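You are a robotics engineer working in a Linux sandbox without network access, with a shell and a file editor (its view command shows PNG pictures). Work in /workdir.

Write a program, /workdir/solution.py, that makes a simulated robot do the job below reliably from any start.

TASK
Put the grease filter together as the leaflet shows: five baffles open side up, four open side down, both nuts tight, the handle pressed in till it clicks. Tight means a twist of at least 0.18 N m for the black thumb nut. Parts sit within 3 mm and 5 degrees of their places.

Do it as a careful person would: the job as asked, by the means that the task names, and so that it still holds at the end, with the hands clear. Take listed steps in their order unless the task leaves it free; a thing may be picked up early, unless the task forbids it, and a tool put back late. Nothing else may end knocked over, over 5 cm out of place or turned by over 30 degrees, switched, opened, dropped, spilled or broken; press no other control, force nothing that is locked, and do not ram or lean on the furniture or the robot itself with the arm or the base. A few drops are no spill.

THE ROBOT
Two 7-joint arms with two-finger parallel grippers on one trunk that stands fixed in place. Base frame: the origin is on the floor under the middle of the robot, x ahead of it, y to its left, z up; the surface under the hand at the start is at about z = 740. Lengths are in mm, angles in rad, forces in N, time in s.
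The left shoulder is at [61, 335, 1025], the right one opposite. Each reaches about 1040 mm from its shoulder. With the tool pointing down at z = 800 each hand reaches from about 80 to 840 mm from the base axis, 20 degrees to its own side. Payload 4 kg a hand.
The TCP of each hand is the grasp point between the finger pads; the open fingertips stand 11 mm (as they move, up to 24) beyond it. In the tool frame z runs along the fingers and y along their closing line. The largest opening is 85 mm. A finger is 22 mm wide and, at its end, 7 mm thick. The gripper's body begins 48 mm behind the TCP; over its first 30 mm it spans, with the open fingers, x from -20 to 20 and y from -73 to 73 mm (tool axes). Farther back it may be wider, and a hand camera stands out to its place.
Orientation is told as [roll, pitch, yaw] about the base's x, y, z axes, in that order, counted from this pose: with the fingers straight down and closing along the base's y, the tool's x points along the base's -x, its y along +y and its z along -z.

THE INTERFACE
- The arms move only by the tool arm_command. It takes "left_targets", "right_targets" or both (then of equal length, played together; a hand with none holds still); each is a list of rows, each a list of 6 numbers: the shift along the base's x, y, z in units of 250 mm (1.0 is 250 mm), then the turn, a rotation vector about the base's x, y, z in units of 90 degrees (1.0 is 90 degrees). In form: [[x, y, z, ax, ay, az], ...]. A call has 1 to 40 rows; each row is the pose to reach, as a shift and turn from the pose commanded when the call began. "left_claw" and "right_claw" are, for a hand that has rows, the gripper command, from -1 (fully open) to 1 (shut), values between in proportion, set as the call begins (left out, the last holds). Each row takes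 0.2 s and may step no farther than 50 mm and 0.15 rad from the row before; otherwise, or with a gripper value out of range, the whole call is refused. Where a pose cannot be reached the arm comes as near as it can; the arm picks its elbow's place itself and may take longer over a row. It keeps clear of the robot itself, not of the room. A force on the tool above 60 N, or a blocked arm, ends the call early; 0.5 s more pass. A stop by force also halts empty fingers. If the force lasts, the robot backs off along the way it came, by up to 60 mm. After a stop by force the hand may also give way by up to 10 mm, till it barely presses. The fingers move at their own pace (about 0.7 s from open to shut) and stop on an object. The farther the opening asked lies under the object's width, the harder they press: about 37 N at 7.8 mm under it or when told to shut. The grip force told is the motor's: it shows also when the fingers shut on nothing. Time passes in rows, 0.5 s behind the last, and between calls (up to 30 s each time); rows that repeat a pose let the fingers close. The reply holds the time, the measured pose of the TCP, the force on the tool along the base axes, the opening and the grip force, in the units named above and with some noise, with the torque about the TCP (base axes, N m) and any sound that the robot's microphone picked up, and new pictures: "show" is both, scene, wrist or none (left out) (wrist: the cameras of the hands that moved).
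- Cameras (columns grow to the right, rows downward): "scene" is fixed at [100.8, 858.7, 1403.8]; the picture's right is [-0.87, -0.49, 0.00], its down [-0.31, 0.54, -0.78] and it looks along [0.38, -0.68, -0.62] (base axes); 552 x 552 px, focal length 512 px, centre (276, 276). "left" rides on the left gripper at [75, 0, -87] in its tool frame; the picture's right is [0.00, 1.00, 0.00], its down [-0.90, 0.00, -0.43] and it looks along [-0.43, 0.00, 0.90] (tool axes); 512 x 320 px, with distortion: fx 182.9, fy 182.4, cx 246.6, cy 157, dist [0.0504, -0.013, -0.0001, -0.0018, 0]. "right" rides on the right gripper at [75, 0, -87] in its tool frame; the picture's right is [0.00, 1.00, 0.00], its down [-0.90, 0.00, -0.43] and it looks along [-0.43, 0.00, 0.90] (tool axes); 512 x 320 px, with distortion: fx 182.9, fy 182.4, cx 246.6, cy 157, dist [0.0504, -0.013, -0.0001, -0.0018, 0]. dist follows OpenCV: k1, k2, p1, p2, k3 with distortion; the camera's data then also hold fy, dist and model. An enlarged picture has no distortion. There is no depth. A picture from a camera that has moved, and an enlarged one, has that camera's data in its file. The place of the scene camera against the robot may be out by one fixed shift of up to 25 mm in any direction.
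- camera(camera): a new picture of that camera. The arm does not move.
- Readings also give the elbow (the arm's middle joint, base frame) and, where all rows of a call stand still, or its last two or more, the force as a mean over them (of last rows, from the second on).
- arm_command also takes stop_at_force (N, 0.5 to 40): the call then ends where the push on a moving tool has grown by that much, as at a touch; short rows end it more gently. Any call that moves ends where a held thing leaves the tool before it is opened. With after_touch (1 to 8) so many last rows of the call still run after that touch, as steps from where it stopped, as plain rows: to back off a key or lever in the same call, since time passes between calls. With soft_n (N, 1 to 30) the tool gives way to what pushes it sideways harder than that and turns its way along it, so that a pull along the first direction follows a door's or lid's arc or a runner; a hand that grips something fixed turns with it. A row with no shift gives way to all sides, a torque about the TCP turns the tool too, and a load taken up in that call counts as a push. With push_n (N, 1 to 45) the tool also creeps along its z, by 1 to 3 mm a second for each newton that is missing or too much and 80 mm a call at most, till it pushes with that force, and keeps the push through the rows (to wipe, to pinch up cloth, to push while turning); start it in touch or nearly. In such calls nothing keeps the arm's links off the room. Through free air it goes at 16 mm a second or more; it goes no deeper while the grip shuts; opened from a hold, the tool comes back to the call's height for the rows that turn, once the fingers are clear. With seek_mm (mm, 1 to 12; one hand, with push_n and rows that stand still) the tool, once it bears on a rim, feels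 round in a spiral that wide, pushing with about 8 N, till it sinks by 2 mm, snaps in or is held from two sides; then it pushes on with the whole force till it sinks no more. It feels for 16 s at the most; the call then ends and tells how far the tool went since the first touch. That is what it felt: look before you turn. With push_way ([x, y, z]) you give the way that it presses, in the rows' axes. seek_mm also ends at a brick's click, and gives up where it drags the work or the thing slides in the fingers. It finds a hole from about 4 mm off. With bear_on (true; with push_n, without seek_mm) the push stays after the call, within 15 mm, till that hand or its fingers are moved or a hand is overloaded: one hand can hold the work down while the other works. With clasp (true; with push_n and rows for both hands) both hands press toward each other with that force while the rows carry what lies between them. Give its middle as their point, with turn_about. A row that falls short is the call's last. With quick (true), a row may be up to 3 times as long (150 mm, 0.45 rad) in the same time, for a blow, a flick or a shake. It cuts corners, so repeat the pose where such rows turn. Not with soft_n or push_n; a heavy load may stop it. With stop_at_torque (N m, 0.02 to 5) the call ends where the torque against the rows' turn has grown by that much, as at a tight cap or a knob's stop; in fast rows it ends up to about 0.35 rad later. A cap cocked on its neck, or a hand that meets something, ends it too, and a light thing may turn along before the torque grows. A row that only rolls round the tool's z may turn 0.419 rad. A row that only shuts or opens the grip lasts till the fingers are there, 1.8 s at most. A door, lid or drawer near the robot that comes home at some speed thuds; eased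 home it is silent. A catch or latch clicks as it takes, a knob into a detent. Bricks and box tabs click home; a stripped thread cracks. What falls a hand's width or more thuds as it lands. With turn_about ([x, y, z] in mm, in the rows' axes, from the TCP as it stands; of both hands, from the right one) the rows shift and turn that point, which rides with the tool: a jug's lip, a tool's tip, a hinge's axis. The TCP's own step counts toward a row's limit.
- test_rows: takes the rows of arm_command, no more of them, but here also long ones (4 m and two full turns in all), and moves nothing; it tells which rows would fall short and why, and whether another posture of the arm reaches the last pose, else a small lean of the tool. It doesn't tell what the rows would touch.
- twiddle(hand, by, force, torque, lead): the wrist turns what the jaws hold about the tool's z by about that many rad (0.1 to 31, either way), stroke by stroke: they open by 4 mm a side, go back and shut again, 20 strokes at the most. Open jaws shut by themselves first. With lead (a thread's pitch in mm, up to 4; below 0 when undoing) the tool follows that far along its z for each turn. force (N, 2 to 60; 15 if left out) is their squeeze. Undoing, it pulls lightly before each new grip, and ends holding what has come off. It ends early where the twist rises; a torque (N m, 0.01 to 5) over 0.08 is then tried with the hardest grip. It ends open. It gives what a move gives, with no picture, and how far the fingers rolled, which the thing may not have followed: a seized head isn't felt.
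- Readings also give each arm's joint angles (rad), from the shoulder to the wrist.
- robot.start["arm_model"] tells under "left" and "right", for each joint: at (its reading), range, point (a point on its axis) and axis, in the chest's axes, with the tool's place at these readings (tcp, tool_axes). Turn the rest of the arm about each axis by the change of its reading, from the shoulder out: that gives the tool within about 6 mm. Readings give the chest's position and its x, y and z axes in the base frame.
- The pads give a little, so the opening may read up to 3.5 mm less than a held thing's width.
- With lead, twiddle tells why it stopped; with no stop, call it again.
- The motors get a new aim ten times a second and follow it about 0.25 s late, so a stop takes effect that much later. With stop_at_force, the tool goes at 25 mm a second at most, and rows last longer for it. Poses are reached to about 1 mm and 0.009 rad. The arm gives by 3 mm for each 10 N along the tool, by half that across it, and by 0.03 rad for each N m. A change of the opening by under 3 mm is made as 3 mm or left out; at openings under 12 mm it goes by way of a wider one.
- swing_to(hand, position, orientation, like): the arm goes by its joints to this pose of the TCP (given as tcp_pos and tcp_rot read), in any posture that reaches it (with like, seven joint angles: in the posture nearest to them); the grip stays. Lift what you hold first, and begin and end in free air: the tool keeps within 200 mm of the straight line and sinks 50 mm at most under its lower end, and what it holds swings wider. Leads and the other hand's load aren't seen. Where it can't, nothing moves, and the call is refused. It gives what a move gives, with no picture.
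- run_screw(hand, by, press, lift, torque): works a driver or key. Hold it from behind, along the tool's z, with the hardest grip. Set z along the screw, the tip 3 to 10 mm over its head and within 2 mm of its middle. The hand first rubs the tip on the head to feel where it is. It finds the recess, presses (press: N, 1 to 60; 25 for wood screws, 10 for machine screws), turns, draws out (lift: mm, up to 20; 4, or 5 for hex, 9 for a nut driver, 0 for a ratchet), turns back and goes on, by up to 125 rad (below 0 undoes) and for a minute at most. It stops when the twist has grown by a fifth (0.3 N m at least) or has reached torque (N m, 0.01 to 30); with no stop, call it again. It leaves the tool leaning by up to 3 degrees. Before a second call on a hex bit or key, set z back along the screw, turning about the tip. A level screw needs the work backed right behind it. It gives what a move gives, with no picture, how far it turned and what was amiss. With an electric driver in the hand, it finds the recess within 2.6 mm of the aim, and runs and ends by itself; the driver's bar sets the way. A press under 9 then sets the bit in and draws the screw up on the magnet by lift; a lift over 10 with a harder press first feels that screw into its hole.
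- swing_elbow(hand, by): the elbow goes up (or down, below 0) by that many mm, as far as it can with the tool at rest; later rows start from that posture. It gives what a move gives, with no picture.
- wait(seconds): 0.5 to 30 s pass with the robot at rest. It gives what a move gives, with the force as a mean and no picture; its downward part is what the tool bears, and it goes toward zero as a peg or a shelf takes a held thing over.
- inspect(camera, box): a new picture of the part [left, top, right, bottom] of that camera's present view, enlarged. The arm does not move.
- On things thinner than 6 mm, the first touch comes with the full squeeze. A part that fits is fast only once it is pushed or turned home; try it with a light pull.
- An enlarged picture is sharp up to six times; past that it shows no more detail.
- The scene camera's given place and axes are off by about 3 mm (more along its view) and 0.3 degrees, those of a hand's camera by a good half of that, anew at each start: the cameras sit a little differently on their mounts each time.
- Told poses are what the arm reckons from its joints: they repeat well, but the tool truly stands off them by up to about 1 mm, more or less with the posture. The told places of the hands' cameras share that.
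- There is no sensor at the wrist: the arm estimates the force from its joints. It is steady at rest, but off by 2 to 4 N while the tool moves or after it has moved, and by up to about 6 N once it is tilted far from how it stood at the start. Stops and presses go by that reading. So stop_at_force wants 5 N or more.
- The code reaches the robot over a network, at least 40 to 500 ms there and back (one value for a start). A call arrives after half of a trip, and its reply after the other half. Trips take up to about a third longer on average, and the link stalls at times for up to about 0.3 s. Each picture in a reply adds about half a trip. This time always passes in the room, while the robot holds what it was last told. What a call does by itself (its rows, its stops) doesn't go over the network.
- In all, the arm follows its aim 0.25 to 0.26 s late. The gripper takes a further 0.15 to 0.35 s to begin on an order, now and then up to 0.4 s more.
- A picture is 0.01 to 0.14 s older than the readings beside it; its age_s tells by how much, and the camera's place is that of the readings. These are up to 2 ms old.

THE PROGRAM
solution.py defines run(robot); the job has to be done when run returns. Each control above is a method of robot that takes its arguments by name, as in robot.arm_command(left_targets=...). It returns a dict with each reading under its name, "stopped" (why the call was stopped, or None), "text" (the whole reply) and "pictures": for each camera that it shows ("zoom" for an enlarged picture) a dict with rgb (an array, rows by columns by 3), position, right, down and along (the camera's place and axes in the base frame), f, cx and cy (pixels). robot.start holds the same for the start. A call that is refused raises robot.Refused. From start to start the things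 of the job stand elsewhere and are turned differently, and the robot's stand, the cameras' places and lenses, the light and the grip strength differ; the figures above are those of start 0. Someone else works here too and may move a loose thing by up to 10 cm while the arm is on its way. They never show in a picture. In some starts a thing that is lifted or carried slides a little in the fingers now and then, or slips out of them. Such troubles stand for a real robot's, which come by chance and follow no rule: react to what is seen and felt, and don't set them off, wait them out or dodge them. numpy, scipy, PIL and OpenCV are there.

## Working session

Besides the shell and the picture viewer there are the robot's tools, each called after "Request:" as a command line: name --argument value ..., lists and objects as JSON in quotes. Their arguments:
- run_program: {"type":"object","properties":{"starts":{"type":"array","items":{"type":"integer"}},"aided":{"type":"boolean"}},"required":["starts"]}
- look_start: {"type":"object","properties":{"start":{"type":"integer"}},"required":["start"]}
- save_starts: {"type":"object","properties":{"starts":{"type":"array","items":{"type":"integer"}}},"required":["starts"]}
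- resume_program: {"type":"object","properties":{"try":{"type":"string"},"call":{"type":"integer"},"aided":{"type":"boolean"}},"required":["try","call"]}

Start 0 reads:
clock: 0.0
left_tcp_pos: [444.9, 115.6, 1067.3]
left_tcp_rot: [0.0, 0.0, 0.002]
left_wrist_force: [0.0, 0.0, 0.0]
left_ft_torque: [0.0, 0.0, 0.0]
left_grip_width: 85.3
left_grasp_force: 0.0
left_joint angles: [0.197, 0.351, -0.45, 1.396, 0.152, 1.428, 2.496]
left_elbow: [201.0, 308.3, 1420.9]
right_tcp_pos: [444.1, -313.0, 1064.3]
right_tcp_rot: [0.0, 0.0, 0.0]
right_wrist_force: [0.0, 0.0, 0.0]
right_ft_torque: [0.0, 0.0, 0.0]
right_grip_width: 85.3
right_grasp_force: 0.1
right_joint angles: [-0.864, 0.614, -1.555, 1.567, 0.614, 1.564, 2.45]
right_elbow: [205.1, -517.9, 1372.0]
chest position: [-0.2, 0.1, 1024.8]
chest axes: [[1.0, 0.0004, 0.0], [-0.0004, 1.0, 0.0], [0.0, 0.0, 1.0]]
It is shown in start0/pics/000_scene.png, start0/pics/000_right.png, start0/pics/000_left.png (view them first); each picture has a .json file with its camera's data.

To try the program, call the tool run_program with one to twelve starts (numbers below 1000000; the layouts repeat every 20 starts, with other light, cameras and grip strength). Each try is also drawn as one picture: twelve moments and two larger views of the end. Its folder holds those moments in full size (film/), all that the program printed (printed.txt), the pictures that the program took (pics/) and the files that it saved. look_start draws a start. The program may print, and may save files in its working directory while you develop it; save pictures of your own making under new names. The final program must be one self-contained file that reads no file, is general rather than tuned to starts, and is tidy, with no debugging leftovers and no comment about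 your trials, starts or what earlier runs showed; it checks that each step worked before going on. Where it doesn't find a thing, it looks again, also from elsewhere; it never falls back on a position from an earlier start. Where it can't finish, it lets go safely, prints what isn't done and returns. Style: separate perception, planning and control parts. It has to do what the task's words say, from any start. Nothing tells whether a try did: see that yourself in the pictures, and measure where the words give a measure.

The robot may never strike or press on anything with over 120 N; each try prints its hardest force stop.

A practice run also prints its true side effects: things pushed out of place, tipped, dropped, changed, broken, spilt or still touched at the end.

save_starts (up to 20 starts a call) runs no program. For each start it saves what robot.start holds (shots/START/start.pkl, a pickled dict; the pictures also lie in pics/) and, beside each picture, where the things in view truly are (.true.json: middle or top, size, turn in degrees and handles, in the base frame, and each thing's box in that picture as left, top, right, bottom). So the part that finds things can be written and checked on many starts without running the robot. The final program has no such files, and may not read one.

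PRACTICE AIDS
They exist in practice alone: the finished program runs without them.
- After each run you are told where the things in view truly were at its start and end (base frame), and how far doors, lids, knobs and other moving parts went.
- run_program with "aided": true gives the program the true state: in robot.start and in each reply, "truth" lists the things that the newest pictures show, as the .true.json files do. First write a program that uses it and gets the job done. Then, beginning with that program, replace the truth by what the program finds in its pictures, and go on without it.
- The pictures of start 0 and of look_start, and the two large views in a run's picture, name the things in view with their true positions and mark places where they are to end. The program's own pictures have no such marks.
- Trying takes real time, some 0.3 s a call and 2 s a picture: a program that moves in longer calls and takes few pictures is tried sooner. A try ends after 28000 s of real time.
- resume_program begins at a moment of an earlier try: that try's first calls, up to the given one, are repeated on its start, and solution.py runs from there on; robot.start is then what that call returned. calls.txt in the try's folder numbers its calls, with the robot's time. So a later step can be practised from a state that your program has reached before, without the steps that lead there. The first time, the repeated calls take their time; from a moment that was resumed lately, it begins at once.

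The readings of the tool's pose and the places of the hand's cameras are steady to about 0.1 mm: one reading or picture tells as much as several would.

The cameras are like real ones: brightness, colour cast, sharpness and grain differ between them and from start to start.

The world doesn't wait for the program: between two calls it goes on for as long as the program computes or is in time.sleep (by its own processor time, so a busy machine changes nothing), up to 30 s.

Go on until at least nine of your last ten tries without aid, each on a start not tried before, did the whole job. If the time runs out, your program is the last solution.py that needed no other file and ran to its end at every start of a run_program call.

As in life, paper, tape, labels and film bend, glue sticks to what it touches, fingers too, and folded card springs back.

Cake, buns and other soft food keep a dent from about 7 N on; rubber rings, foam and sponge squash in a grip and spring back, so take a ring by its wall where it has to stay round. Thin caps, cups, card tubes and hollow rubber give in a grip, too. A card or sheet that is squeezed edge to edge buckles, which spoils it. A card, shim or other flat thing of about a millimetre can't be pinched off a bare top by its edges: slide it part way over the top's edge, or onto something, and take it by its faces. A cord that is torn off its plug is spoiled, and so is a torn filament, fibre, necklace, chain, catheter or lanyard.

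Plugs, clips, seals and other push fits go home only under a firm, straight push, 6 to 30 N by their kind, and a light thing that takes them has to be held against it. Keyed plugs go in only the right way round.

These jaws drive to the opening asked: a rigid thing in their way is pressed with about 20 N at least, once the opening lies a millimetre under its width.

```bash
cd /workdir; ls -laR . | head -50; cat start0/pics/*.json; nproc; free -g; python3 -V
```

```text
.:
total 16
drwxr-xr-x  4 agent agent 4096 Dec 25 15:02 .
drwxr-xr-x 22 root  root  4096 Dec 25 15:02 ..
drwxr-xr-x  2 agent agent 4096 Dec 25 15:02 pics
drwxr-xr-x  3 agent agent 4096 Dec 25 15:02 start0

./pics:
total 8
drwxr-xr-x 2 agent agent 4096 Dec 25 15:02 .
drwxr-xr-x 4 agent agent 4096 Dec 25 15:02 ..

./start0:
total 12
drwxr-xr-x 3 agent agent 4096 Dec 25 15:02 .
drwxr-xr-x 4 agent agent 4096 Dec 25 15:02 ..
drwxr-xr-x 2 agent agent 4096 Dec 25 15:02 pics

./start0/pics:
total 972
drwxr-xr-x 2 agent agent   4096 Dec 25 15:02 .
drwxr-xr-x 3 agent agent   4096 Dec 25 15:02 ..
-rw-r--r-- 1 agent agent    269 Jan  1  1970 000_left.json
-rw-r--r-- 1 agent agent 249725 Jan  1  1970 000_left.png
-rw-r--r-- 1 agent agent    272 Jan  1  1970 000_right.json
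-rw-r--r-- 1 agent agent 214366 Jan  1  1970 000_right.png
-rw-r--r-- 1 agent agent    196 Jan  1  1970 000_scene.json
-rw-r--r-- 1 agent agent 505930 Jan  1  1970 000_scene.png
{"position": [370.4, 116.2, 1155.3], "right": [0.0, 1.0, 0.0016], "down": [0.9029, -0.0007, 0.4298], "along": [0.4298, 0.0014, -0.9029], "f": 182.9, "cx": 246.6, "cy": 157.0, "fy": 182.4, "dist": [0.0504, -0.013, -0.0001, -0.0018, 0], "model": "radial", "age_s": 0.016}{"position": [370.2, -313.2, 1151.4], "right": [0.0005, 1.0, 0.0014], "down": [0.9026, -0.001, 0.4305], "along": [0.4305, 0.0011, -0.9026], "f": 182.9, "cx": 246.6, "cy": 157.0, "fy": 182.4, "dist": [0.0504, -0.013, -0.0001, -0.0018, 0], "model": "radial", "age_s": 0.048}{"position": [100.8, 858.7, 1403.8], "right": [-0.8717, -0.4901, 0.0], "down": [-0.3061, 0.5444, -0.781], "along": [0.3828, -0.6807, -0.6246], "f": 512.4, "cx": 276.0, "cy": 276.0, "age_s": 0.046}2
               total        used        free      shared  buff/cache   available
Mem:               3           0           3           0           0           3
Swap:              0           0           0
Python 3.13.15
```

View /workdir/start0/pics/000_scene.png

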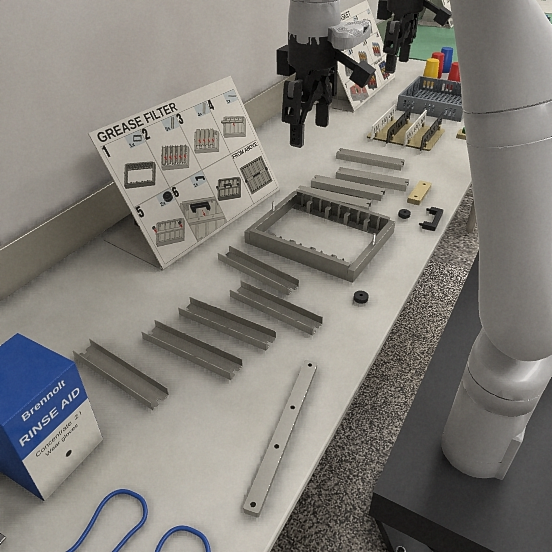

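View /workdir/start0/pics/000_right.png

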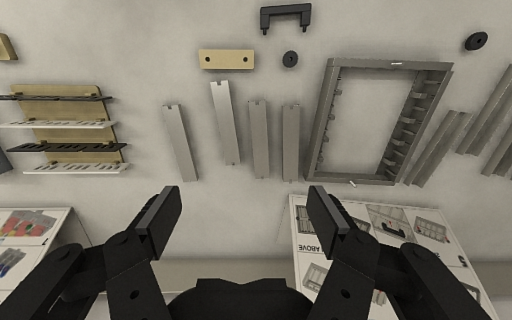

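View /workdir/start0/pics/000_left.png

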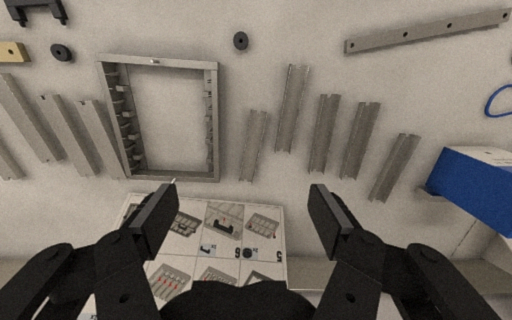

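Request:
look_start --start 0

```text
clock: 0.0
left_tcp_pos: [444.9, 115.6, 1067.3]
left_tcp_rot: [0.0, 0.0, 0.002]
left_wrist_force: [0.0, 0.0, 0.0]
left_ft_torque: [0.0, 0.0, 0.0]
left_grip_width: 85.3
left_grasp_force: 0.0
left_joint angles: [0.197, 0.351, -0.45, 1.396, 0.152, 1.428, 2.496]
left_elbow: [201.0, 308.3, 1420.9]
right_tcp_pos: [444.1, -313.0, 1064.3]
right_tcp_rot: [0.0, 0.0, 0.0]
right_wrist_force: [0.0, 0.0, 0.0]
right_ft_torque: [0.0, 0.0, 0.0]
right_grip_width: 85.3
right_grasp_force: 0.1
right_joint angles: [-0.864, 0.614, -1.555, 1.567, 0.614, 1.564, 2.45]
right_elbow: [205.1, -517.9, 1372.0]
chest position: [-0.2, 0.1, 1024.8]
chest axes: [[1.0, 0.0004, 0.0], [-0.0004, 1.0, 0.0], [0.0, 0.0, 1.0]]
pictures: runs/001_start0/pics/000_scene.png, runs/001_start0/pics/000_right.png, runs/001_start0/pics/000_left.png
```

Request:
save_starts --starts '[0,1,2,3,4,5,6,7,8,9,10,11,12,13,14,15,16,17,18,19]'

```text
shots/0: start.pkl, 
shots/1: start.pkl, 
shots/2: start.pkl, 
shots/3: start.pkl, pics/000_scene.true.json, pics/000_right.true.json, pics/000_left.true.json
shots/4: start.pkl, pics/000_scene.true.json, pics/000_right.true.json, pics/000_left.true.json
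shots/5: start.pkl, 
shots/6: start.pkl, 
shots/7: start.pkl, 
shots/8: start.pkl, pics/000_scene.true.json, pics/000_right.true.json, pics/000_left.true.json
shots/9: start.pkl, pics/000_scene.true.json, pics/000_right.true.json, pics/000_left.true.json
shots/10: start.pkl, pics/000_scene.true.json, pics/000_right.true.json, pics/000_left.true.json
shots/11: start.pkl, 
shots/12: start.pkl, pics/000_scene.true.json, pics/000_right.true.json, pics/000_left.true.json
shots/13: start.pkl, 
shots/14: start.pkl, 
shots/15: start.pkl, pics/000_scene.true.json, pics/000_right.true.json, pics/000_left.true.json
shots/16: start.pkl, 
shots/17: start.pkl, 
shots/18: start.pkl, 
shots/19: start.pkl, pics/000_scene.true.json, pics/000_right.true.json, pics/000_left.true.json
```

```bash
cd /workdir; ls -R shots/0 shots/3 runs; cat shots/3/pics/000_scene.true.json; echo; python3 -c "
import pickle
d=pickle.load(open('shots/3/start.pkl','rb'))
for k,v in d.items():
    if k=='pictures': print({c:{a:(b if a!='rgb' else b.shape) for a,b in p.items()} for c,p in v.items()})
    else: print(k,v)
"
```

```text
runs:
001_start0

runs/001_start0:
pics

runs/001_start0/pics:
000_left.json
000_left.png
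000_right.json
000_right.png
000_scene.json
000_scene.png

shots/0:
pics
start.pkl

shots/0/pics:
000_left.json
000_left.png
000_right.json
000_right.png
000_scene.json
000_scene.png

shots/3:
pics
start.pkl

shots/3/pics:
000_left.json
000_left.png
000_left.true.json
000_right.json
000_right.png
000_right.true.json
000_scene.json
000_scene.png
000_scene.true.json
{"time_s": 0.0, "things": [{"name": "filter frame", "centre": [518.0, 69.0, 768.0], "size": [268.0, 216.0, 56.0], "yaw": 170.0, "tilt": 0, "foot_top_z": [740.0, 796.0], "box": [209, 141, 372, 267]}, {"name": "steel baffle", "centre": [483.0, 252.0, 749.0], "size": [36.0, 190.0, 18.0], "yaw": -100.0, "tilt": 0, "foot_top_z": [740.0, 758.0], "box": [217, 233, 302, 301]}, {"name": "steel baffle", "centre": [613.0, 327.0, 749.0], "size": [36.0, 190.0, 18.0], "yaw": -87.0, "tilt": 0, "foot_top_z": [740.0, 758.0], "box": [135, 238, 228, 293]}, {"name": "steel baffle", "centre": [517.0, 393.0, 749.0], "size": [36.0, 190.0, 18.0], "yaw": -89.0, "tilt": 0, "foot_top_z": [740.0, 758.0], "box": [153, 280, 251, 344]}, {"name": "steel baffle", "centre": [562.0, 451.0, 749.0], "size": [36.0, 190.0, 18.0], "yaw": -91.0, "tilt": 0, "foot_top_z": [740.0, 758.0], "box": [114, 290, 211, 357]}, {"name": "steel baffle", "centre": [540.0, 603.0, 749.0], "size": [36.0, 190.0, 18.0], "yaw": -77.0, "tilt": 0, "foot_top_z": [740.0, 758.0], "box": [58, 368, 173, 426]}, {"name": "steel baffle", "centre": [529.0, -105.0, 749.0], "size": [36.0, 190.0, 18.0], "yaw": -90.0, "tilt": 180, "foot_top_z": [740.0, 758.0], "box": [284, 130, 365, 175]}, {"name": "steel baffle", "centre": [500.0, -193.0, 749.0], "size": [36.0, 190.0, 18.0], "yaw": -90.0, "tilt": 180, "foot_top_z": [740.0, 758.0], "box": [313, 115, 393, 156]}, {"name": "steel baffle",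 "centre": [565.0, -250.0, 749.0], "size": [36.0, 190.0, 18.0], "yaw": -87.0, "tilt": 180, "foot_top_z": [740.0, 758.0], "box": [310, 96, 378, 132]}, {"name": "steel baffle", "centre": [571.0, -356.0, 749.0], "size": [36.0, 190.0, 18.0], "yaw": -82.0, "tilt": 180, "foot_top_z": [740.0, 758.0], "box": [318, 74, 394, 106]}, {"name": "clamp bar", "centre": [336.0, 493.0, 746.0], "size": [272.0, 22.0, 12.0], "yaw": 107.0, "tilt": 0, "foot_top_z": [740.0, 752.0], "box": [224, 331, 282, 489]}, {"name": "black thumb nut", "centre": [314.0, -2.0, 747.0], "size": [28.0, 28.0, 15.0], "yaw": 135.0, "tilt": 0, "foot_top_z": [740.0, 755.0], "box": [384, 210, 399, 223]}, {"name": "black thumb nut", "centre": [296.0, -140.0, 747.0], "size": [28.0, 28.0, 15.0], "yaw": 53.0, "tilt": 0, "foot_top_z": [740.0, 755.0], "box": [417, 174, 432, 186]}, {"name": "black filter handle", "centre": [367.0, -135.0, 765.0], "size": [88.0, 14.0, 40.0], "yaw": -97.0, "tilt": 0, "foot_top_z": [745.0, 785.0], "box": [382, 147, 409, 180]}, {"name": "handle block", "centre": [367.0, -135.0, 747.0], "size": [104.0, 32.0, 14.0], "yaw": -97.0, "tilt": 0, "foot_top_z": [740.0, 754.0], "box": [375, 157, 411, 188]}]}
stopped None
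text clock: 0.0
left_tcp_pos: [436.6, 144.2, 1087.3]
left_tcp_rot: [0.0, 0.0, 0.0]
left_wrist_force: [0.0, 0.0, 0.0]
left_ft_torque: [0.0, 0.0, 0.0]
left_grip_width: 85.2
left_grasp_force: 0.1
left_joint angles: [0.152, 0.288, -0.419, 1.412, 0.117, 1.466, 2.573]
left_elbow: [176.0, 318.0, 1429.1]
right_tcp_pos: [489.4, -236.8, 1052.2]
right_tcp_rot: [0.0, -0.002, 0.0]
right_wrist_force: [0.0, 0.0, 0.0]
right_ft_torque: [0.0, 0.0, 0.0]
right_grip_width: 85.2
right_grasp_force: 0.0
right_joint angles: [-0.475, 0.552, -1.161, 1.431, 0.504, 1.482, 2.47]
right_elbow: [246.8, -437.0, 1386.1]
chest position: [-0.0, 0.1, 1024.6]
chest axes: [[1.0, 0.0004, 0.0], [-0.0004, 1.0, 0.0], [0.0, 0.0, 1.0]]
clock 0.0
left_tcp_pos [436.6, 144.2, 1087.3]
left_tcp_rot [0.0, 0.0, 0.0]
left_wrist_force [0.0, 0.0, 0.0]
left_ft_torque [0.0, 0.0, 0.0]
left_grip_width 85.2
left_grasp_force 0.1
left_joint angles [0.152, 0.288, -0.419, 1.412, 0.117, 1.466, 2.573]
left_elbow [176.0, 318.0, 1429.1]
right_tcp_pos [489.4, -236.8, 1052.2]
right_tcp_rot [0.0, -0.002, 0.0]
right_wrist_force [0.0, 0.0, 0.0]
right_ft_torque [0.0, 0.0, 0.0]
right_grip_width 85.2
right_grasp_force 0.0
right_joint angles [-0.475, 0.552, -1.161, 1.431, 0.504, 1.482, 2.47]
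right_elbow [246.8, -437.0, 1386.1]
chest position [-0.0, 0.1, 1024.6]
chest axes [[1.0, 0.0004, 0.0], [-0.0004, 1.0, 0.0], [0.0, 0.0, 1.0]]
{'scene': {'position': array([ 146.2,  780.9, 1591. ]), 'right': array([-0.8605, -0.5095,  0.    ]), 'down': array([-0.4108,  0.6938, -0.5915]), 'along': array([ 0.3014, -0.509 , -0.8063]), 'f': 543.3, 'cx': 276.0, 'cy': 276.0, 'age_s': 0.028, 'rgb': (552, 552, 3)}, 'right': {'position': array([ 414.3, -238.1, 1139.1]), 'right': array([-3.e-04,  1.e+00,  7.e-04]), 'down': array([ 0.9024, -0.    ,  0.4308]), 'along': array([ 4.308e-01,  7.000e-04, -9.024e-01]), 'f': 182.9, 'cx': 246.6, 'cy': 157.0, 'fy': 182.4, 'dist': array([ 0.0504, -0.013 , -0.0001, -0.0018,  0.    ]), 'model': 'radial', 'age_s': 0.018, 'rgb': (320, 512, 3)}, 'left': {'position': array([ 362.3,  144. , 1175.5]), 'right': array([-1.5e-03,  1.0e+00,  3.0e-04]), 'down': array([0.9027, 0.0012, 0.4304]), 'along': array([ 4.304e-01,  9.000e-04, -9.027e-01]), 'f': 182.9, 'cx': 246.6, 'cy': 157.0, 'fy': 182.4, 'dist': array([ 0.0504, -0.013 , -0.0001, -0.0018,  0.    ]), 'model': 'radial', 'age_s': 0.04, 'rgb': (320, 512, 3)}}
arm_model {'left': {'at': [0.15237, 0.28798, -0.41975, 1.41145, 0.11694, 1.4659, 2.57262], 'range': [[-3.05433, 3.05433], [-2.19911, 2.19911], [-3.05433, 3.05433], [0.03491, 2.53073], [-3.05433, 3.05433], [-2.04204, 2.04204], [-3.05433, 3.05433]], 'point': [[60.0, 330.0, -128.4], [60.8, 335.3, 0.0], [120.9, 332.5, 201.7], [176.6, 318.1, 404.2], [347.9, 201.1, 383.2], [436.6, 144.2, 372.2], [436.6, 144.0, 204.8]], 'axis': [[0.0, 0.0, -1.0], [0.1518, 0.9884, 0.0], [0.2808, -0.0431, 0.9588], [0.5248, 0.8433, -0.1158], [0.838, -0.5357, -0.104], [0.5386, 0.8425, 0.0002], [0.0007, -0.0002, -1.0]], 'slides': [False, False, False, False, False, False, False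], 'tcp': [436.7, 144.0, 62.7], 'tool_axes': [[-1.0, -0.0002, -0.0007], [-0.0002, 1.0, -0.0002], [0.0007, -0.0002, -1.0]]}, 'right': {'at': [-0.47525, 0.551, -1.16029, 1.43082, 0.50353, 1.48144, 2.46912], 'range': [[-3.05433, 3.05433], [-2.19911, 2.19911], [-3.05433, 3.05433], [0.03491, 2.53073], [-3.05433, 3.05433], [-2.04204, 2.04204], [-3.05433, 3.05433]], 'point': [[60.0, -330.0, -128.4], [57.5, -334.8, 0.0], [152.6, -390.9, 179.2], [247.2, -436.7, 361.5], [406.5, -303.0, 346.2], [489.0, -237.2, 336.9], [489.1, -237.0, 169.5]], 'axis': [[0.0, 0.0, 1.0], [0.4576, 0.8891, 0.0], [-0.4655, 0.2396, -0.852], [-0.5119, 0.7123, 0.4801], [-0.7798, -0.6198, 0.088], [-0.6222, 0.7828, -0.0007], [-0.0014, -0.0003, 1.0]], 'slides': [False, False, False, False, False, False, False], 'tcp': [489.3, -237.0, 27.4], 'tool_axes': [[-1.0, 0.0009, -0.0014], [0.0009, 1.0, 0.0003], [0.0014, 0.0003, -1.0]]}}
```

View /workdir/runs/001_start0/pics/000_scene.png

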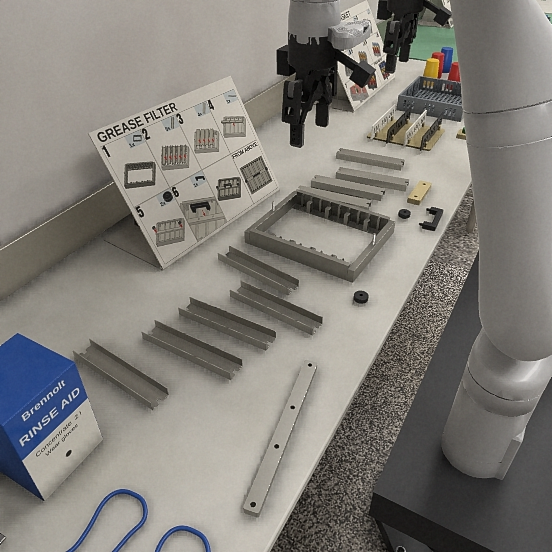

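```bash
cd /workdir; mkdir -p v; python3 -c "
from PIL import Image, ImageDraw
for g in range(5):
    M=Image.new('RGB',(552*2+512,640*2+0),(0,0,0))
    M=Image.new('RGB',((552+512)*2,640*2),(0,0,0))
    for k in range(4):
        s=g*4+k
        x=(k%2)*(552+512); y=(k//2)*640
        M.paste(Image.open(f'shots/{s}/pics/000_scene.png'),(x,y))
        M.paste(Image.open(f'shots/{s}/pics/000_left.png'),(x+552,y))
        M.paste(Image.open(f'shots/{s}/pics/000_right.png'),(x+552,y+320))
        ImageDraw.Draw(M).text((x+5,y+560),str(s),fill=(255,255,0))
    M.save(f'v/m{g}.png')
"
python3 -c "
import json
for s in [3,4,8,9,10,12,15,19]:
    print(s)
    seen={}
    for c in ['scene','left','right']:
        for t in json.load(open(f'shots/{s}/pics/000_{c}.true.json'))['things']:
            k=(t['name'],tuple(t['centre']))
            if k not in seen: seen[k]=t; print('  ',{a:b for a,b in t.items() if a!='box'})
"
```

```text
3
   {'name': 'filter frame', 'centre': [518.0, 69.0, 768.0], 'size': [268.0, 216.0, 56.0], 'yaw': 170.0, 'tilt': 0, 'foot_top_z': [740.0, 796.0]}
   {'name': 'steel baffle', 'centre': [483.0, 252.0, 749.0], 'size': [36.0, 190.0, 18.0], 'yaw': -100.0, 'tilt': 0, 'foot_top_z': [740.0, 758.0]}
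   {'name': 'steel baffle', 'centre': [613.0, 327.0, 749.0], 'size': [36.0, 190.0, 18.0], 'yaw': -87.0, 'tilt': 0, 'foot_top_z': [740.0, 758.0]}
   {'name': 'steel baffle', 'centre': [517.0, 393.0, 749.0], 'size': [36.0, 190.0, 18.0], 'yaw': -89.0, 'tilt': 0, 'foot_top_z': [740.0, 758.0]}
   {'name': 'steel baffle', 'centre': [562.0, 451.0, 749.0], 'size': [36.0, 190.0, 18.0], 'yaw': -91.0, 'tilt': 0, 'foot_top_z': [740.0, 758.0]}
   {'name': 'steel baffle', 'centre': [540.0, 603.0, 749.0], 'size': [36.0, 190.0, 18.0], 'yaw': -77.0, 'tilt': 0, 'foot_top_z': [740.0, 758.0]}
   {'name': 'steel baffle', 'centre': [529.0, -105.0, 749.0], 'size': [36.0, 190.0, 18.0], 'yaw': -90.0, 'tilt': 180, 'foot_top_z': [740.0, 758.0]}
   {'name': 'steel baffle', 'centre': [500.0, -193.0, 749.0], 'size': [36.0, 190.0, 18.0], 'yaw': -90.0, 'tilt': 180, 'foot_top_z': [740.0, 758.0]}
   {'name': 'steel baffle', 'centre': [565.0, -250.0, 749.0], 'size': [36.0, 190.0, 18.0], 'yaw': -87.0, 'tilt': 180, 'foot_top_z': [740.0, 758.0]}
   {'name': 'steel baffle', 'centre': [571.0, -356.0, 749.0], 'size': [36.0, 190.0, 18.0], 'yaw': -82.0, 'tilt': 180, 'foot_top_z': [740.0, 758.0]}
   {'name': 'clamp bar', 'centre': [336.0, 493.0, 746.0], 'size': [272.0, 22.0, 12.0], 'yaw': 107.0, 'tilt': 0, 'foot_top_z': [740.0, 752.0]}
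   {'name': 'black thumb nut', 'centre': [314.0, -2.0, 747.0], 'size': [28.0, 28.0, 15.0], 'yaw': 135.0, 'tilt': 0, 'foot_top_z': [740.0, 755.0]}
   {'name': 'black thumb nut', 'centre': [296.0, -140.0, 747.0], 'size': [28.0, 28.0, 15.0], 'yaw': 53.0, 'tilt': 0, 'foot_top_z': [740.0, 755.0]}
   {'name': 'black filter handle', 'centre': [367.0, -135.0, 765.0], 'size': [88.0, 14.0, 40.0], 'yaw': -97.0, 'tilt': 0, 'foot_top_z': [745.0, 785.0]}
   {'name': 'handle block', 'centre': [367.0, -135.0, 747.0], 'size': [104.0, 32.0, 14.0], 'yaw': -97.0, 'tilt': 0, 'foot_top_z': [740.0, 754.0]}
4
   {'name': 'filter frame', 'centre': [662.0, 115.0, 768.0], 'size': [268.0, 216.0, 56.0], 'yaw': -3.0, 'tilt': 0, 'foot_top_z': [740.0, 796.0]}
   {'name': 'steel baffle', 'centre': [670.0, 273.0, 749.0], 'size': [36.0, 190.0, 18.0], 'yaw': -93.0, 'tilt': 0, 'foot_top_z': [740.0, 758.0]}
   {'name': 'steel baffle', 'centre': [673.0, 338.0, 749.0], 'size': [36.0, 190.0, 18.0], 'yaw': -91.0, 'tilt': 0, 'foot_top_z': [740.0, 758.0]}
   {'name': 'steel baffle', 'centre': [665.0, 392.0, 749.0], 'size': [36.0, 190.0, 18.0], 'yaw': -90.0, 'tilt': 0, 'foot_top_z': [740.0, 758.0]}
   {'name': 'steel baffle', 'centre': [622.0, 452.0, 749.0], 'size': [36.0, 190.0, 18.0], 'yaw': -89.0, 'tilt': 0, 'foot_top_z': [740.0, 758.0]}
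   {'name': 'steel baffle', 'centre': [730.0, 556.0, 749.0], 'size': [36.0, 190.0, 18.0], 'yaw': 119.0, 'tilt': 0, 'foot_top_z': [740.0, 758.0]}
   {'name': 'steel baffle', 'centre': [611.0, -72.0, 749.0], 'size': [36.0, 190.0, 18.0], 'yaw': -97.0, 'tilt': 180, 'foot_top_z': [740.0, 758.0]}
   {'name': 'steel baffle', 'centre': [642.0, -159.0, 749.0], 'size': [36.0, 190.0, 18.0], 'yaw': -89.0, 'tilt': 180, 'foot_top_z': [740.0, 758.0]}
   {'name': 'steel baffle', 'centre': [721.0, -238.0, 749.0], 'size': [36.0, 190.0, 18.0], 'yaw': -76.0, 'tilt': 180, 'foot_top_z': [740.0, 758.0]}
   {'name': 'steel baffle', 'centre': [630.0, -332.0, 749.0], 'size': [36.0, 190.0, 18.0], 'yaw': -79.0, 'tilt': 180, 'foot_top_z': [740.0, 758.0]}
   {'name': 'clamp bar', 'centre': [486.0, 365.0, 746.0], 'size': [272.0, 22.0, 12.0], 'yaw': 91.0, 'tilt': 0, 'foot_top_z': [740.0, 752.0]}
   {'name': 'black thumb nut', 'centre': [441.0, 31.0, 747.0], 'size': [28.0, 28.0, 15.0], 'yaw': -84.0, 'tilt': 0, 'foot_top_z': [740.0, 755.0]}
   {'name': 'black thumb nut', 'centre': [427.0, -296.0, 747.0], 'size': [28.0, 28.0, 15.0], 'yaw': -113.0, 'tilt': 0, 'foot_top_z': [740.0, 755.0]}
   {'name': 'black filter handle', 'centre': [435.0, -178.0, 747.0], 'size': [88.0, 14.0, 40.0], 'yaw': 78.0, 'tilt': 90, 'foot_top_z': [740.0, 754.0]}
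   {'name': 'handle block', 'centre': [500.0, -250.0, 747.0], 'size': [104.0, 32.0, 14.0], 'yaw': -90.0, 'tilt': 0, 'foot_top_z': [740.0, 754.0]}
   {'name': 'long black divider', 'centre': [572.0, -600.0, 768.0], 'size': [219.0, 4.0, 44.0], 'yaw': -90.0, 'tilt': 0, 'foot_top_z': [746.0, 790.0]}
8
   {'name': 'filter frame', 'centre': [546.0, 78.0, 768.0], 'size': [268.0, 216.0, 56.0], 'yaw': -84.0, 'tilt': 0, 'foot_top_z': [740.0, 796.0]}
   {'name': 'steel baffle', 'centre': [566.0, 270.0, 749.0], 'size': [36.0, 190.0, 18.0], 'yaw': -86.0, 'tilt': 0, 'foot_top_z': [740.0, 758.0]}
   {'name': 'steel baffle', 'centre': [565.0, 330.0, 749.0], 'size': [36.0, 190.0, 18.0], 'yaw': -90.0, 'tilt': 0, 'foot_top_z': [740.0, 758.0]}
   {'name': 'steel baffle', 'centre': [558.0, 389.0, 749.0], 'size': [36.0, 190.0, 18.0], 'yaw': -93.0, 'tilt': 0, 'foot_top_z': [740.0, 758.0]}
   {'name': 'steel baffle', 'centre': [580.0, 454.0, 749.0], 'size': [36.0, 190.0, 18.0], 'yaw': -89.0, 'tilt': 0, 'foot_top_z': [740.0, 758.0]}
   {'name': 'steel baffle', 'centre': [592.0, 614.0, 749.0], 'size': [36.0, 190.0, 18.0], 'yaw': 72.0, 'tilt': 0, 'foot_top_z': [740.0, 758.0]}
   {'name': 'steel baffle', 'centre': [514.0, -109.0, 749.0], 'size': [36.0, 190.0, 18.0], 'yaw': -89.0, 'tilt': 180, 'foot_top_z': [740.0, 758.0]}
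   {'name': 'steel baffle', 'centre': [595.0, -163.0, 749.0], 'size': [36.0, 190.0, 18.0], 'yaw': -90.0, 'tilt': 180, 'foot_top_z': [740.0, 758.0]}
   {'name': 'steel baffle', 'centre': [617.0, -245.0, 749.0], 'size': [36.0, 190.0, 18.0], 'yaw': -89.0, 'tilt': 180, 'foot_top_z': [740.0, 758.0]}
   {'name': 'steel baffle', 'centre': [534.0, -361.0, 749.0], 'size': [36.0, 190.0, 18.0], 'yaw': -90.0, 'tilt': 180, 'foot_top_z': [740.0, 758.0]}
   {'name': 'clamp bar', 'centre': [392.0, 389.0, 746.0], 'size': [272.0, 22.0, 12.0], 'yaw': -78.0, 'tilt': 0, 'foot_top_z': [740.0, 752.0]}
   {'name': 'black thumb nut', 'centre': [357.0, 142.0, 747.0], 'size': [28.0, 28.0, 15.0], 'yaw': -143.0, 'tilt': 0, 'foot_top_z': [740.0, 755.0]}
   {'name': 'black thumb nut', 'centre': [351.0, -151.0, 747.0], 'size': [28.0, 28.0, 15.0], 'yaw': -164.0, 'tilt': 0, 'foot_top_z': [740.0, 755.0]}
   {'name': 'black filter handle', 'centre': [362.0, 2.0, 747.0], 'size': [88.0, 14.0, 40.0], 'yaw': -145.0, 'tilt': 90, 'foot_top_z': [740.0, 754.0]}
   {'name': 'handle block', 'centre': [400.0, -250.0, 747.0], 'size': [104.0, 32.0, 14.0], 'yaw': -90.0, 'tilt': 0, 'foot_top_z': [740.0, 754.0]}
   {'name': 'leaflet', 'centre': [814.0, 203.0, 873.0], 'size': [420.0, 193.0, 265.0], 'yaw': -88.0, 'tilt': 0, 'foot_top_z': [740.0, 1005.0]}
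9
   {'name': 'filter frame', 'centre': [486.0, 23.0, 768.0], 'size': [268.0, 216.0, 56.0], 'yaw': -92.0, 'tilt': 0, 'foot_top_z': [740.0, 796.0]}
   {'name': 'steel baffle', 'centre': [339.0, 209.0, 749.0], 'size': [36.0, 190.0, 18.0], 'yaw': -98.0, 'tilt': 0, 'foot_top_z': [740.0, 758.0]}
   {'name': 'steel baffle', 'centre': [449.0, 283.0, 749.0], 'size': [36.0, 190.0, 18.0], 'yaw': -87.0, 'tilt': 0, 'foot_top_z': [740.0, 758.0]}
   {'name': 'steel baffle', 'centre': [350.0, 519.0, 749.0], 'size': [36.0, 190.0, 18.0], 'yaw': -178.0, 'tilt': 0, 'foot_top_z': [740.0, 758.0]}
   {'name': 'steel baffle', 'centre': [508.0, 406.0, 749.0], 'size': [36.0, 190.0, 18.0], 'yaw': 89.0, 'tilt': 0, 'foot_top_z': [740.0, 758.0]}
   {'name': 'steel baffle', 'centre': [551.0, 508.0, 749.0], 'size': [36.0, 190.0, 18.0], 'yaw': -103.0, 'tilt': 0, 'foot_top_z': [740.0, 758.0]}
   {'name': 'steel baffle', 'centre': [534.0, -160.0, 749.0], 'size': [36.0, 190.0, 18.0], 'yaw': -95.0, 'tilt': 180, 'foot_top_z': [740.0, 758.0]}
   {'name': 'steel baffle', 'centre': [468.0, -246.0, 749.0], 'size': [36.0, 190.0, 18.0], 'yaw': -92.0, 'tilt': 180, 'foot_top_z': [740.0, 758.0]}
   {'name': 'steel baffle', 'centre': [461.0, -310.0, 749.0], 'size': [36.0, 190.0, 18.0], 'yaw': -90.0, 'tilt': 180, 'foot_top_z': [740.0, 758.0]}
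   {'name': 'steel baffle', 'centre': [465.0, -369.0, 749.0], 'size': [36.0, 190.0, 18.0], 'yaw': -90.0, 'tilt': 180, 'foot_top_z': [740.0, 758.0]}
   {'name': 'clamp bar', 'centre': [236.0, 396.0, 746.0], 'size': [272.0, 22.0, 12.0], 'yaw': -88.0, 'tilt': 0, 'foot_top_z': [740.0, 752.0]}
   {'name': 'black thumb nut', 'centre': [479.0, 202.0, 747.0], 'size': [28.0, 28.0, 15.0], 'yaw': 117.0, 'tilt': 0, 'foot_top_z': [740.0, 755.0]}
   {'name': 'black thumb nut', 'centre': [288.0, 68.0, 747.0], 'size': [28.0, 28.0, 15.0], 'yaw': -109.0, 'tilt': 0, 'foot_top_z': [740.0, 755.0]}
   {'name': 'black filter handle', 'centre': [432.0, -443.0, 747.0], 'size': [88.0, 14.0, 40.0], 'yaw': 172.0, 'tilt': 90, 'foot_top_z': [740.0, 754.0]}
   {'name': 'leaflet', 'centre': [714.0, 147.0, 873.0], 'size': [420.0, 193.0, 265.0], 'yaw': -90.0, 'tilt': 0, 'foot_top_z': [740.0, 1005.0]}
   {'name': 'handle block', 'centre': [300.0, -300.0, 747.0], 'size': [104.0, 32.0, 14.0], 'yaw': -90.0, 'tilt': 0, 'foot_top_z': [740.0, 754.0]}
10
   {'name': 'filter frame', 'centre': [663.0, 54.0, 768.0], 'size': [268.0, 216.0, 56.0], 'yaw': -90.0, 'tilt': 0, 'foot_top_z': [740.0, 796.0]}
   {'name': 'steel baffle', 'centre': [764.0, 226.0, 749.0], 'size': [36.0, 190.0, 18.0], 'yaw': -90.0, 'tilt': 0, 'foot_top_z': [740.0, 758.0]}
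   {'name': 'steel baffle', 'centre': [727.0, 298.0, 749.0], 'size': [36.0, 190.0, 18.0], 'yaw': -83.0, 'tilt': 0, 'foot_top_z': [740.0, 758.0]}
   {'name': 'steel baffle', 'centre': [669.0, 393.0, 749.0], 'size': [36.0, 190.0, 18.0], 'yaw': -85.0, 'tilt': 0, 'foot_top_z': [740.0, 758.0]}
   {'name': 'steel baffle', 'centre': [666.0, 460.0, 749.0], 'size': [36.0, 190.0, 18.0], 'yaw': -94.0, 'tilt': 0, 'foot_top_z': [740.0, 758.0]}
   {'name': 'steel baffle', 'centre': [605.0, 638.0, 749.0], 'size': [36.0, 190.0, 18.0], 'yaw': -169.0, 'tilt': 0, 'foot_top_z': [740.0, 758.0]}
   {'name': 'steel baffle', 'centre': [655.0, -129.0, 749.0], 'size': [36.0, 190.0, 18.0], 'yaw': -89.0, 'tilt': 180, 'foot_top_z': [740.0, 758.0]}
   {'name': 'steel baffle', 'centre': [665.0, -183.0, 749.0], 'size': [36.0, 190.0, 18.0], 'yaw': -90.0, 'tilt': 180, 'foot_top_z': [740.0, 758.0]}
   {'name': 'steel baffle', 'centre': [663.0, -245.0, 749.0], 'size': [36.0, 190.0, 18.0], 'yaw': -96.0, 'tilt': 180, 'foot_top_z': [740.0, 758.0]}
   {'name': 'steel baffle', 'centre': [617.0, -354.0, 749.0], 'size': [36.0, 190.0, 18.0], 'yaw': -93.0, 'tilt': 180, 'foot_top_z': [740.0, 758.0]}
   {'name': 'clamp bar', 'centre': [484.0, 449.0, 746.0], 'size': [272.0, 22.0, 12.0], 'yaw': -111.0, 'tilt': 0, 'foot_top_z': [740.0, 752.0]}
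   {'name': 'black thumb nut', 'centre': [513.0, 141.0, 747.0], 'size': [28.0, 28.0, 15.0], 'yaw': -36.0, 'tilt': 0, 'foot_top_z': [740.0, 755.0]}
   {'name': 'black thumb nut', 'centre': [451.0, -316.0, 747.0], 'size': [28.0, 28.0, 15.0], 'yaw': 93.0, 'tilt': 0, 'foot_top_z': [740.0, 755.0]}
   {'name': 'black filter handle', 'centre': [429.0, -239.0, 747.0], 'size': [88.0, 14.0, 40.0], 'yaw': 83.0, 'tilt': 90, 'foot_top_z': [740.0, 754.0]}
   {'name': 'handle block', 'centre': [500.0, -250.0, 747.0], 'size': [104.0, 32.0, 14.0], 'yaw': -90.0, 'tilt': 0, 'foot_top_z': [740.0, 754.0]}
   {'name': 'long black divider', 'centre': [572.0, -600.0, 768.0], 'size': [219.0, 4.0, 44.0], 'yaw': -90.0, 'tilt': 0, 'foot_top_z': [746.0, 790.0]}
12
   {'name': 'filter frame', 'centre': [502.0, -25.0, 768.0], 'size': [268.0, 216.0, 56.0], 'yaw': -92.0, 'tilt': 0, 'foot_top_z': [740.0, 796.0]}
   {'name': 'steel baffle', 'centre': [543.0, 165.0, 749.0], 'size': [36.0, 190.0, 18.0], 'yaw': -90.0, 'tilt': 0, 'foot_top_z': [740.0, 758.0]}
   {'name': 'steel baffle', 'centre': [534.0, 234.0, 749.0], 'size': [36.0, 190.0, 18.0], 'yaw': -93.0, 'tilt': 0, 'foot_top_z': [740.0, 758.0]}
   {'name': 'steel baffle', 'centre': [515.0, 292.0, 749.0], 'size': [36.0, 190.0, 18.0], 'yaw': -90.0, 'tilt': 0, 'foot_top_z': [740.0, 758.0]}
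   {'name': 'steel baffle', 'centre': [511.0, 358.0, 749.0], 'size': [36.0, 190.0, 18.0], 'yaw': -91.0, 'tilt': 0, 'foot_top_z': [740.0, 758.0]}
   {'name': 'steel baffle', 'centre': [481.0, 468.0, 749.0], 'size': [36.0, 190.0, 18.0], 'yaw': 49.0, 'tilt': 0, 'foot_top_z': [740.0, 758.0]}
   {'name': 'steel baffle', 'centre': [503.0, -217.0, 749.0], 'size': [36.0, 190.0, 18.0], 'yaw': -98.0, 'tilt': 180, 'foot_top_z': [740.0, 758.0]}
   {'name': 'steel baffle', 'centre': [485.0, -288.0, 749.0], 'size': [36.0, 190.0, 18.0], 'yaw': -92.0, 'tilt': 180, 'foot_top_z': [740.0, 758.0]}
   {'name': 'steel baffle', 'centre': [502.0, -355.0, 749.0], 'size': [36.0, 190.0, 18.0], 'yaw': -96.0, 'tilt': 180, 'foot_top_z': [740.0, 758.0]}
   {'name': 'steel baffle', 'centre': [421.0, -450.0, 749.0], 'size': [36.0, 190.0, 18.0], 'yaw': -94.0, 'tilt': 180, 'foot_top_z': [740.0, 758.0]}
   {'name': 'clamp bar', 'centre': [314.0, 248.0, 746.0], 'size': [272.0, 22.0, 12.0], 'yaw': -109.0, 'tilt': 0, 'foot_top_z': [740.0, 752.0]}
   {'name': 'black thumb nut', 'centre': [337.0, -51.0, 747.0], 'size': [28.0, 28.0, 15.0], 'yaw': 27.0, 'tilt': 0, 'foot_top_z': [740.0, 755.0]}
   {'name': 'black thumb nut', 'centre': [309.0, 16.0, 747.0], 'size': [28.0, 28.0, 15.0], 'yaw': 133.0, 'tilt': 0, 'foot_top_z': [740.0, 755.0]}
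   {'name': 'black filter handle', 'centre': [308.0, -137.0, 747.0], 'size': [88.0, 14.0, 40.0], 'yaw': 142.0, 'tilt': 90, 'foot_top_z': [740.0, 754.0]}
   {'name': 'handle block', 'centre': [350.0, -350.0, 747.0], 'size': [104.0, 32.0, 14.0], 'yaw': -90.0, 'tilt': 0, 'foot_top_z': [740.0, 754.0]}
   {'name': 'leaflet', 'centre': [807.0, -47.0, 873.0], 'size': [420.0, 193.0, 265.0], 'yaw': -94.0, 'tilt': 0, 'foot_top_z': [740.0, 1005.0]}
15
   {'name': 'filter frame', 'centre': [425.0, 112.0, 768.0], 'size': [268.0, 216.0, 56.0], 'yaw': -91.0, 'tilt': 0, 'foot_top_z': [740.0, 796.0]}
   {'name': 'steel baffle', 'centre': [443.0, 292.0, 749.0], 'size': [36.0, 190.0, 18.0], 'yaw': 91.0, 'tilt': 0, 'foot_top_z': [740.0, 758.0]}
   {'name': 'steel baffle', 'centre': [505.0, 363.0, 749.0], 'size': [36.0, 190.0, 18.0], 'yaw': -87.0, 'tilt': 0, 'foot_top_z': [740.0, 758.0]}
   {'name': 'steel baffle', 'centre': [515.0, 477.0, 749.0], 'size': [36.0, 190.0, 18.0], 'yaw': -89.0, 'tilt': 0, 'foot_top_z': [740.0, 758.0]}
   {'name': 'steel baffle', 'centre': [392.0, 614.0, 749.0], 'size': [36.0, 190.0, 18.0], 'yaw': 178.0, 'tilt': 0, 'foot_top_z': [740.0, 758.0]}
   {'name': 'steel baffle', 'centre': [643.0, 633.0, 749.0], 'size': [36.0, 190.0, 18.0], 'yaw': -78.0, 'tilt': 0, 'foot_top_z': [740.0, 758.0]}
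   {'name': 'steel baffle', 'centre': [465.0, -65.0, 749.0], 'size': [36.0, 190.0, 18.0], 'yaw': -90.0, 'tilt': 180, 'foot_top_z': [740.0, 758.0]}
   {'name': 'steel baffle', 'centre': [436.0, -135.0, 749.0], 'size': [36.0, 190.0, 18.0], 'yaw': -99.0, 'tilt': 180, 'foot_top_z': [740.0, 758.0]}
   {'name': 'steel baffle', 'centre': [501.0, -208.0, 749.0], 'size': [36.0, 190.0, 18.0], 'yaw': -90.0, 'tilt': 180, 'foot_top_z': [740.0, 758.0]}
   {'name': 'steel baffle', 'centre': [442.0, -276.0, 749.0], 'size': [36.0, 190.0, 18.0], 'yaw': -86.0, 'tilt': 180, 'foot_top_z': [740.0, 758.0]}
   {'name': 'clamp bar', 'centre': [253.0, 513.0, 746.0], 'size': [272.0, 22.0, 12.0], 'yaw': 88.0, 'tilt': 0, 'foot_top_z': [740.0, 752.0]}
   {'name': 'black thumb nut', 'centre': [260.0, -106.0, 747.0], 'size': [28.0, 28.0, 15.0], 'yaw': 100.0, 'tilt': 0, 'foot_top_z': [740.0, 755.0]}
   {'name': 'black thumb nut', 'centre': [432.0, -376.0, 747.0], 'size': [28.0, 28.0, 15.0], 'yaw': 169.0, 'tilt': 0, 'foot_top_z': [740.0, 755.0]}
   {'name': 'black filter handle', 'centre': [299.0, -336.0, 747.0], 'size': [88.0, 14.0, 40.0], 'yaw': -74.0, 'tilt': 90, 'foot_top_z': [740.0, 754.0]}
   {'name': 'handle block', 'centre': [300.0, -200.0, 747.0], 'size': [104.0, 32.0, 14.0], 'yaw': -90.0, 'tilt': 0, 'foot_top_z': [740.0, 754.0]}
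   {'name': 'leaflet', 'centre': [732.0, 212.0, 873.0], 'size': [420.0, 193.0, 265.0], 'yaw': -95.0, 'tilt': 0, 'foot_top_z': [740.0, 1005.0]}
19
   {'name': 'filter frame', 'centre': [547.0, 87.0, 768.0], 'size': [268.0, 216.0, 56.0], 'yaw': -95.0, 'tilt': 0, 'foot_top_z': [740.0, 796.0]}
   {'name': 'steel baffle', 'centre': [562.0, 266.0, 749.0], 'size': [36.0, 190.0, 18.0], 'yaw': -91.0, 'tilt': 0, 'foot_top_z': [740.0, 758.0]}
   {'name': 'steel baffle', 'centre': [502.0, 331.0, 749.0], 'size': [36.0, 190.0, 18.0], 'yaw': -93.0, 'tilt': 0, 'foot_top_z': [740.0, 758.0]}
   {'name': 'steel baffle', 'centre': [541.0, 391.0, 749.0], 'size': [36.0, 190.0, 18.0], 'yaw': -88.0, 'tilt': 0, 'foot_top_z': [740.0, 758.0]}
   {'name': 'steel baffle', 'centre': [602.0, 453.0, 749.0], 'size': [36.0, 190.0, 18.0], 'yaw': -92.0, 'tilt': 0, 'foot_top_z': [740.0, 758.0]}
   {'name': 'steel baffle', 'centre': [510.0, 574.0, 749.0], 'size': [36.0, 190.0, 18.0], 'yaw': -67.0, 'tilt': 0, 'foot_top_z': [740.0, 758.0]}
   {'name': 'steel baffle', 'centre': [540.0, -123.0, 749.0], 'size': [36.0, 190.0, 18.0], 'yaw': -85.0, 'tilt': 180, 'foot_top_z': [740.0, 758.0]}
   {'name': 'steel baffle', 'centre': [529.0, -189.0, 749.0], 'size': [36.0, 190.0, 18.0], 'yaw': -90.0, 'tilt': 180, 'foot_top_z': [740.0, 758.0]}
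   {'name': 'steel baffle', 'centre': [620.0, -253.0, 749.0], 'size': [36.0, 190.0, 18.0], 'yaw': -93.0, 'tilt': 180, 'foot_top_z': [740.0, 758.0]}
   {'name': 'steel baffle', 'centre': [560.0, -347.0, 749.0], 'size': [36.0, 190.0, 18.0], 'yaw': -72.0, 'tilt': 180, 'foot_top_z': [740.0, 758.0]}
   {'name': 'clamp bar', 'centre': [334.0, 323.0, 746.0], 'size': [272.0, 22.0, 12.0], 'yaw': -107.0, 'tilt': 0, 'foot_top_z': [740.0, 752.0]}
   {'name': 'black thumb nut', 'centre': [431.0, 488.0, 747.0], 'size': [28.0, 28.0, 15.0], 'yaw': 106.0, 'tilt': 0, 'foot_top_z': [740.0, 755.0]}
   {'name': 'black thumb nut', 'centre': [373.0, 128.0, 747.0], 'size': [28.0, 28.0, 15.0], 'yaw': 27.0, 'tilt': 0, 'foot_top_z': [740.0, 755.0]}
   {'name': 'black filter handle', 'centre': [303.0, 32.0, 747.0], 'size': [88.0, 14.0, 40.0], 'yaw': 100.0, 'tilt': 90, 'foot_top_z': [740.0, 754.0]}
   {'name': 'handle block', 'centre': [350.0, -250.0, 747.0], 'size': [104.0, 32.0, 14.0], 'yaw': -90.0, 'tilt': 0, 'foot_top_z': [740.0, 754.0]}
   {'name': 'leaflet', 'centre': [799.0, 132.0, 873.0], 'size': [420.0, 193.0, 265.0], 'yaw': -90.0, 'tilt': 0, 'foot_top_z': [740.0, 1005.0]}
```

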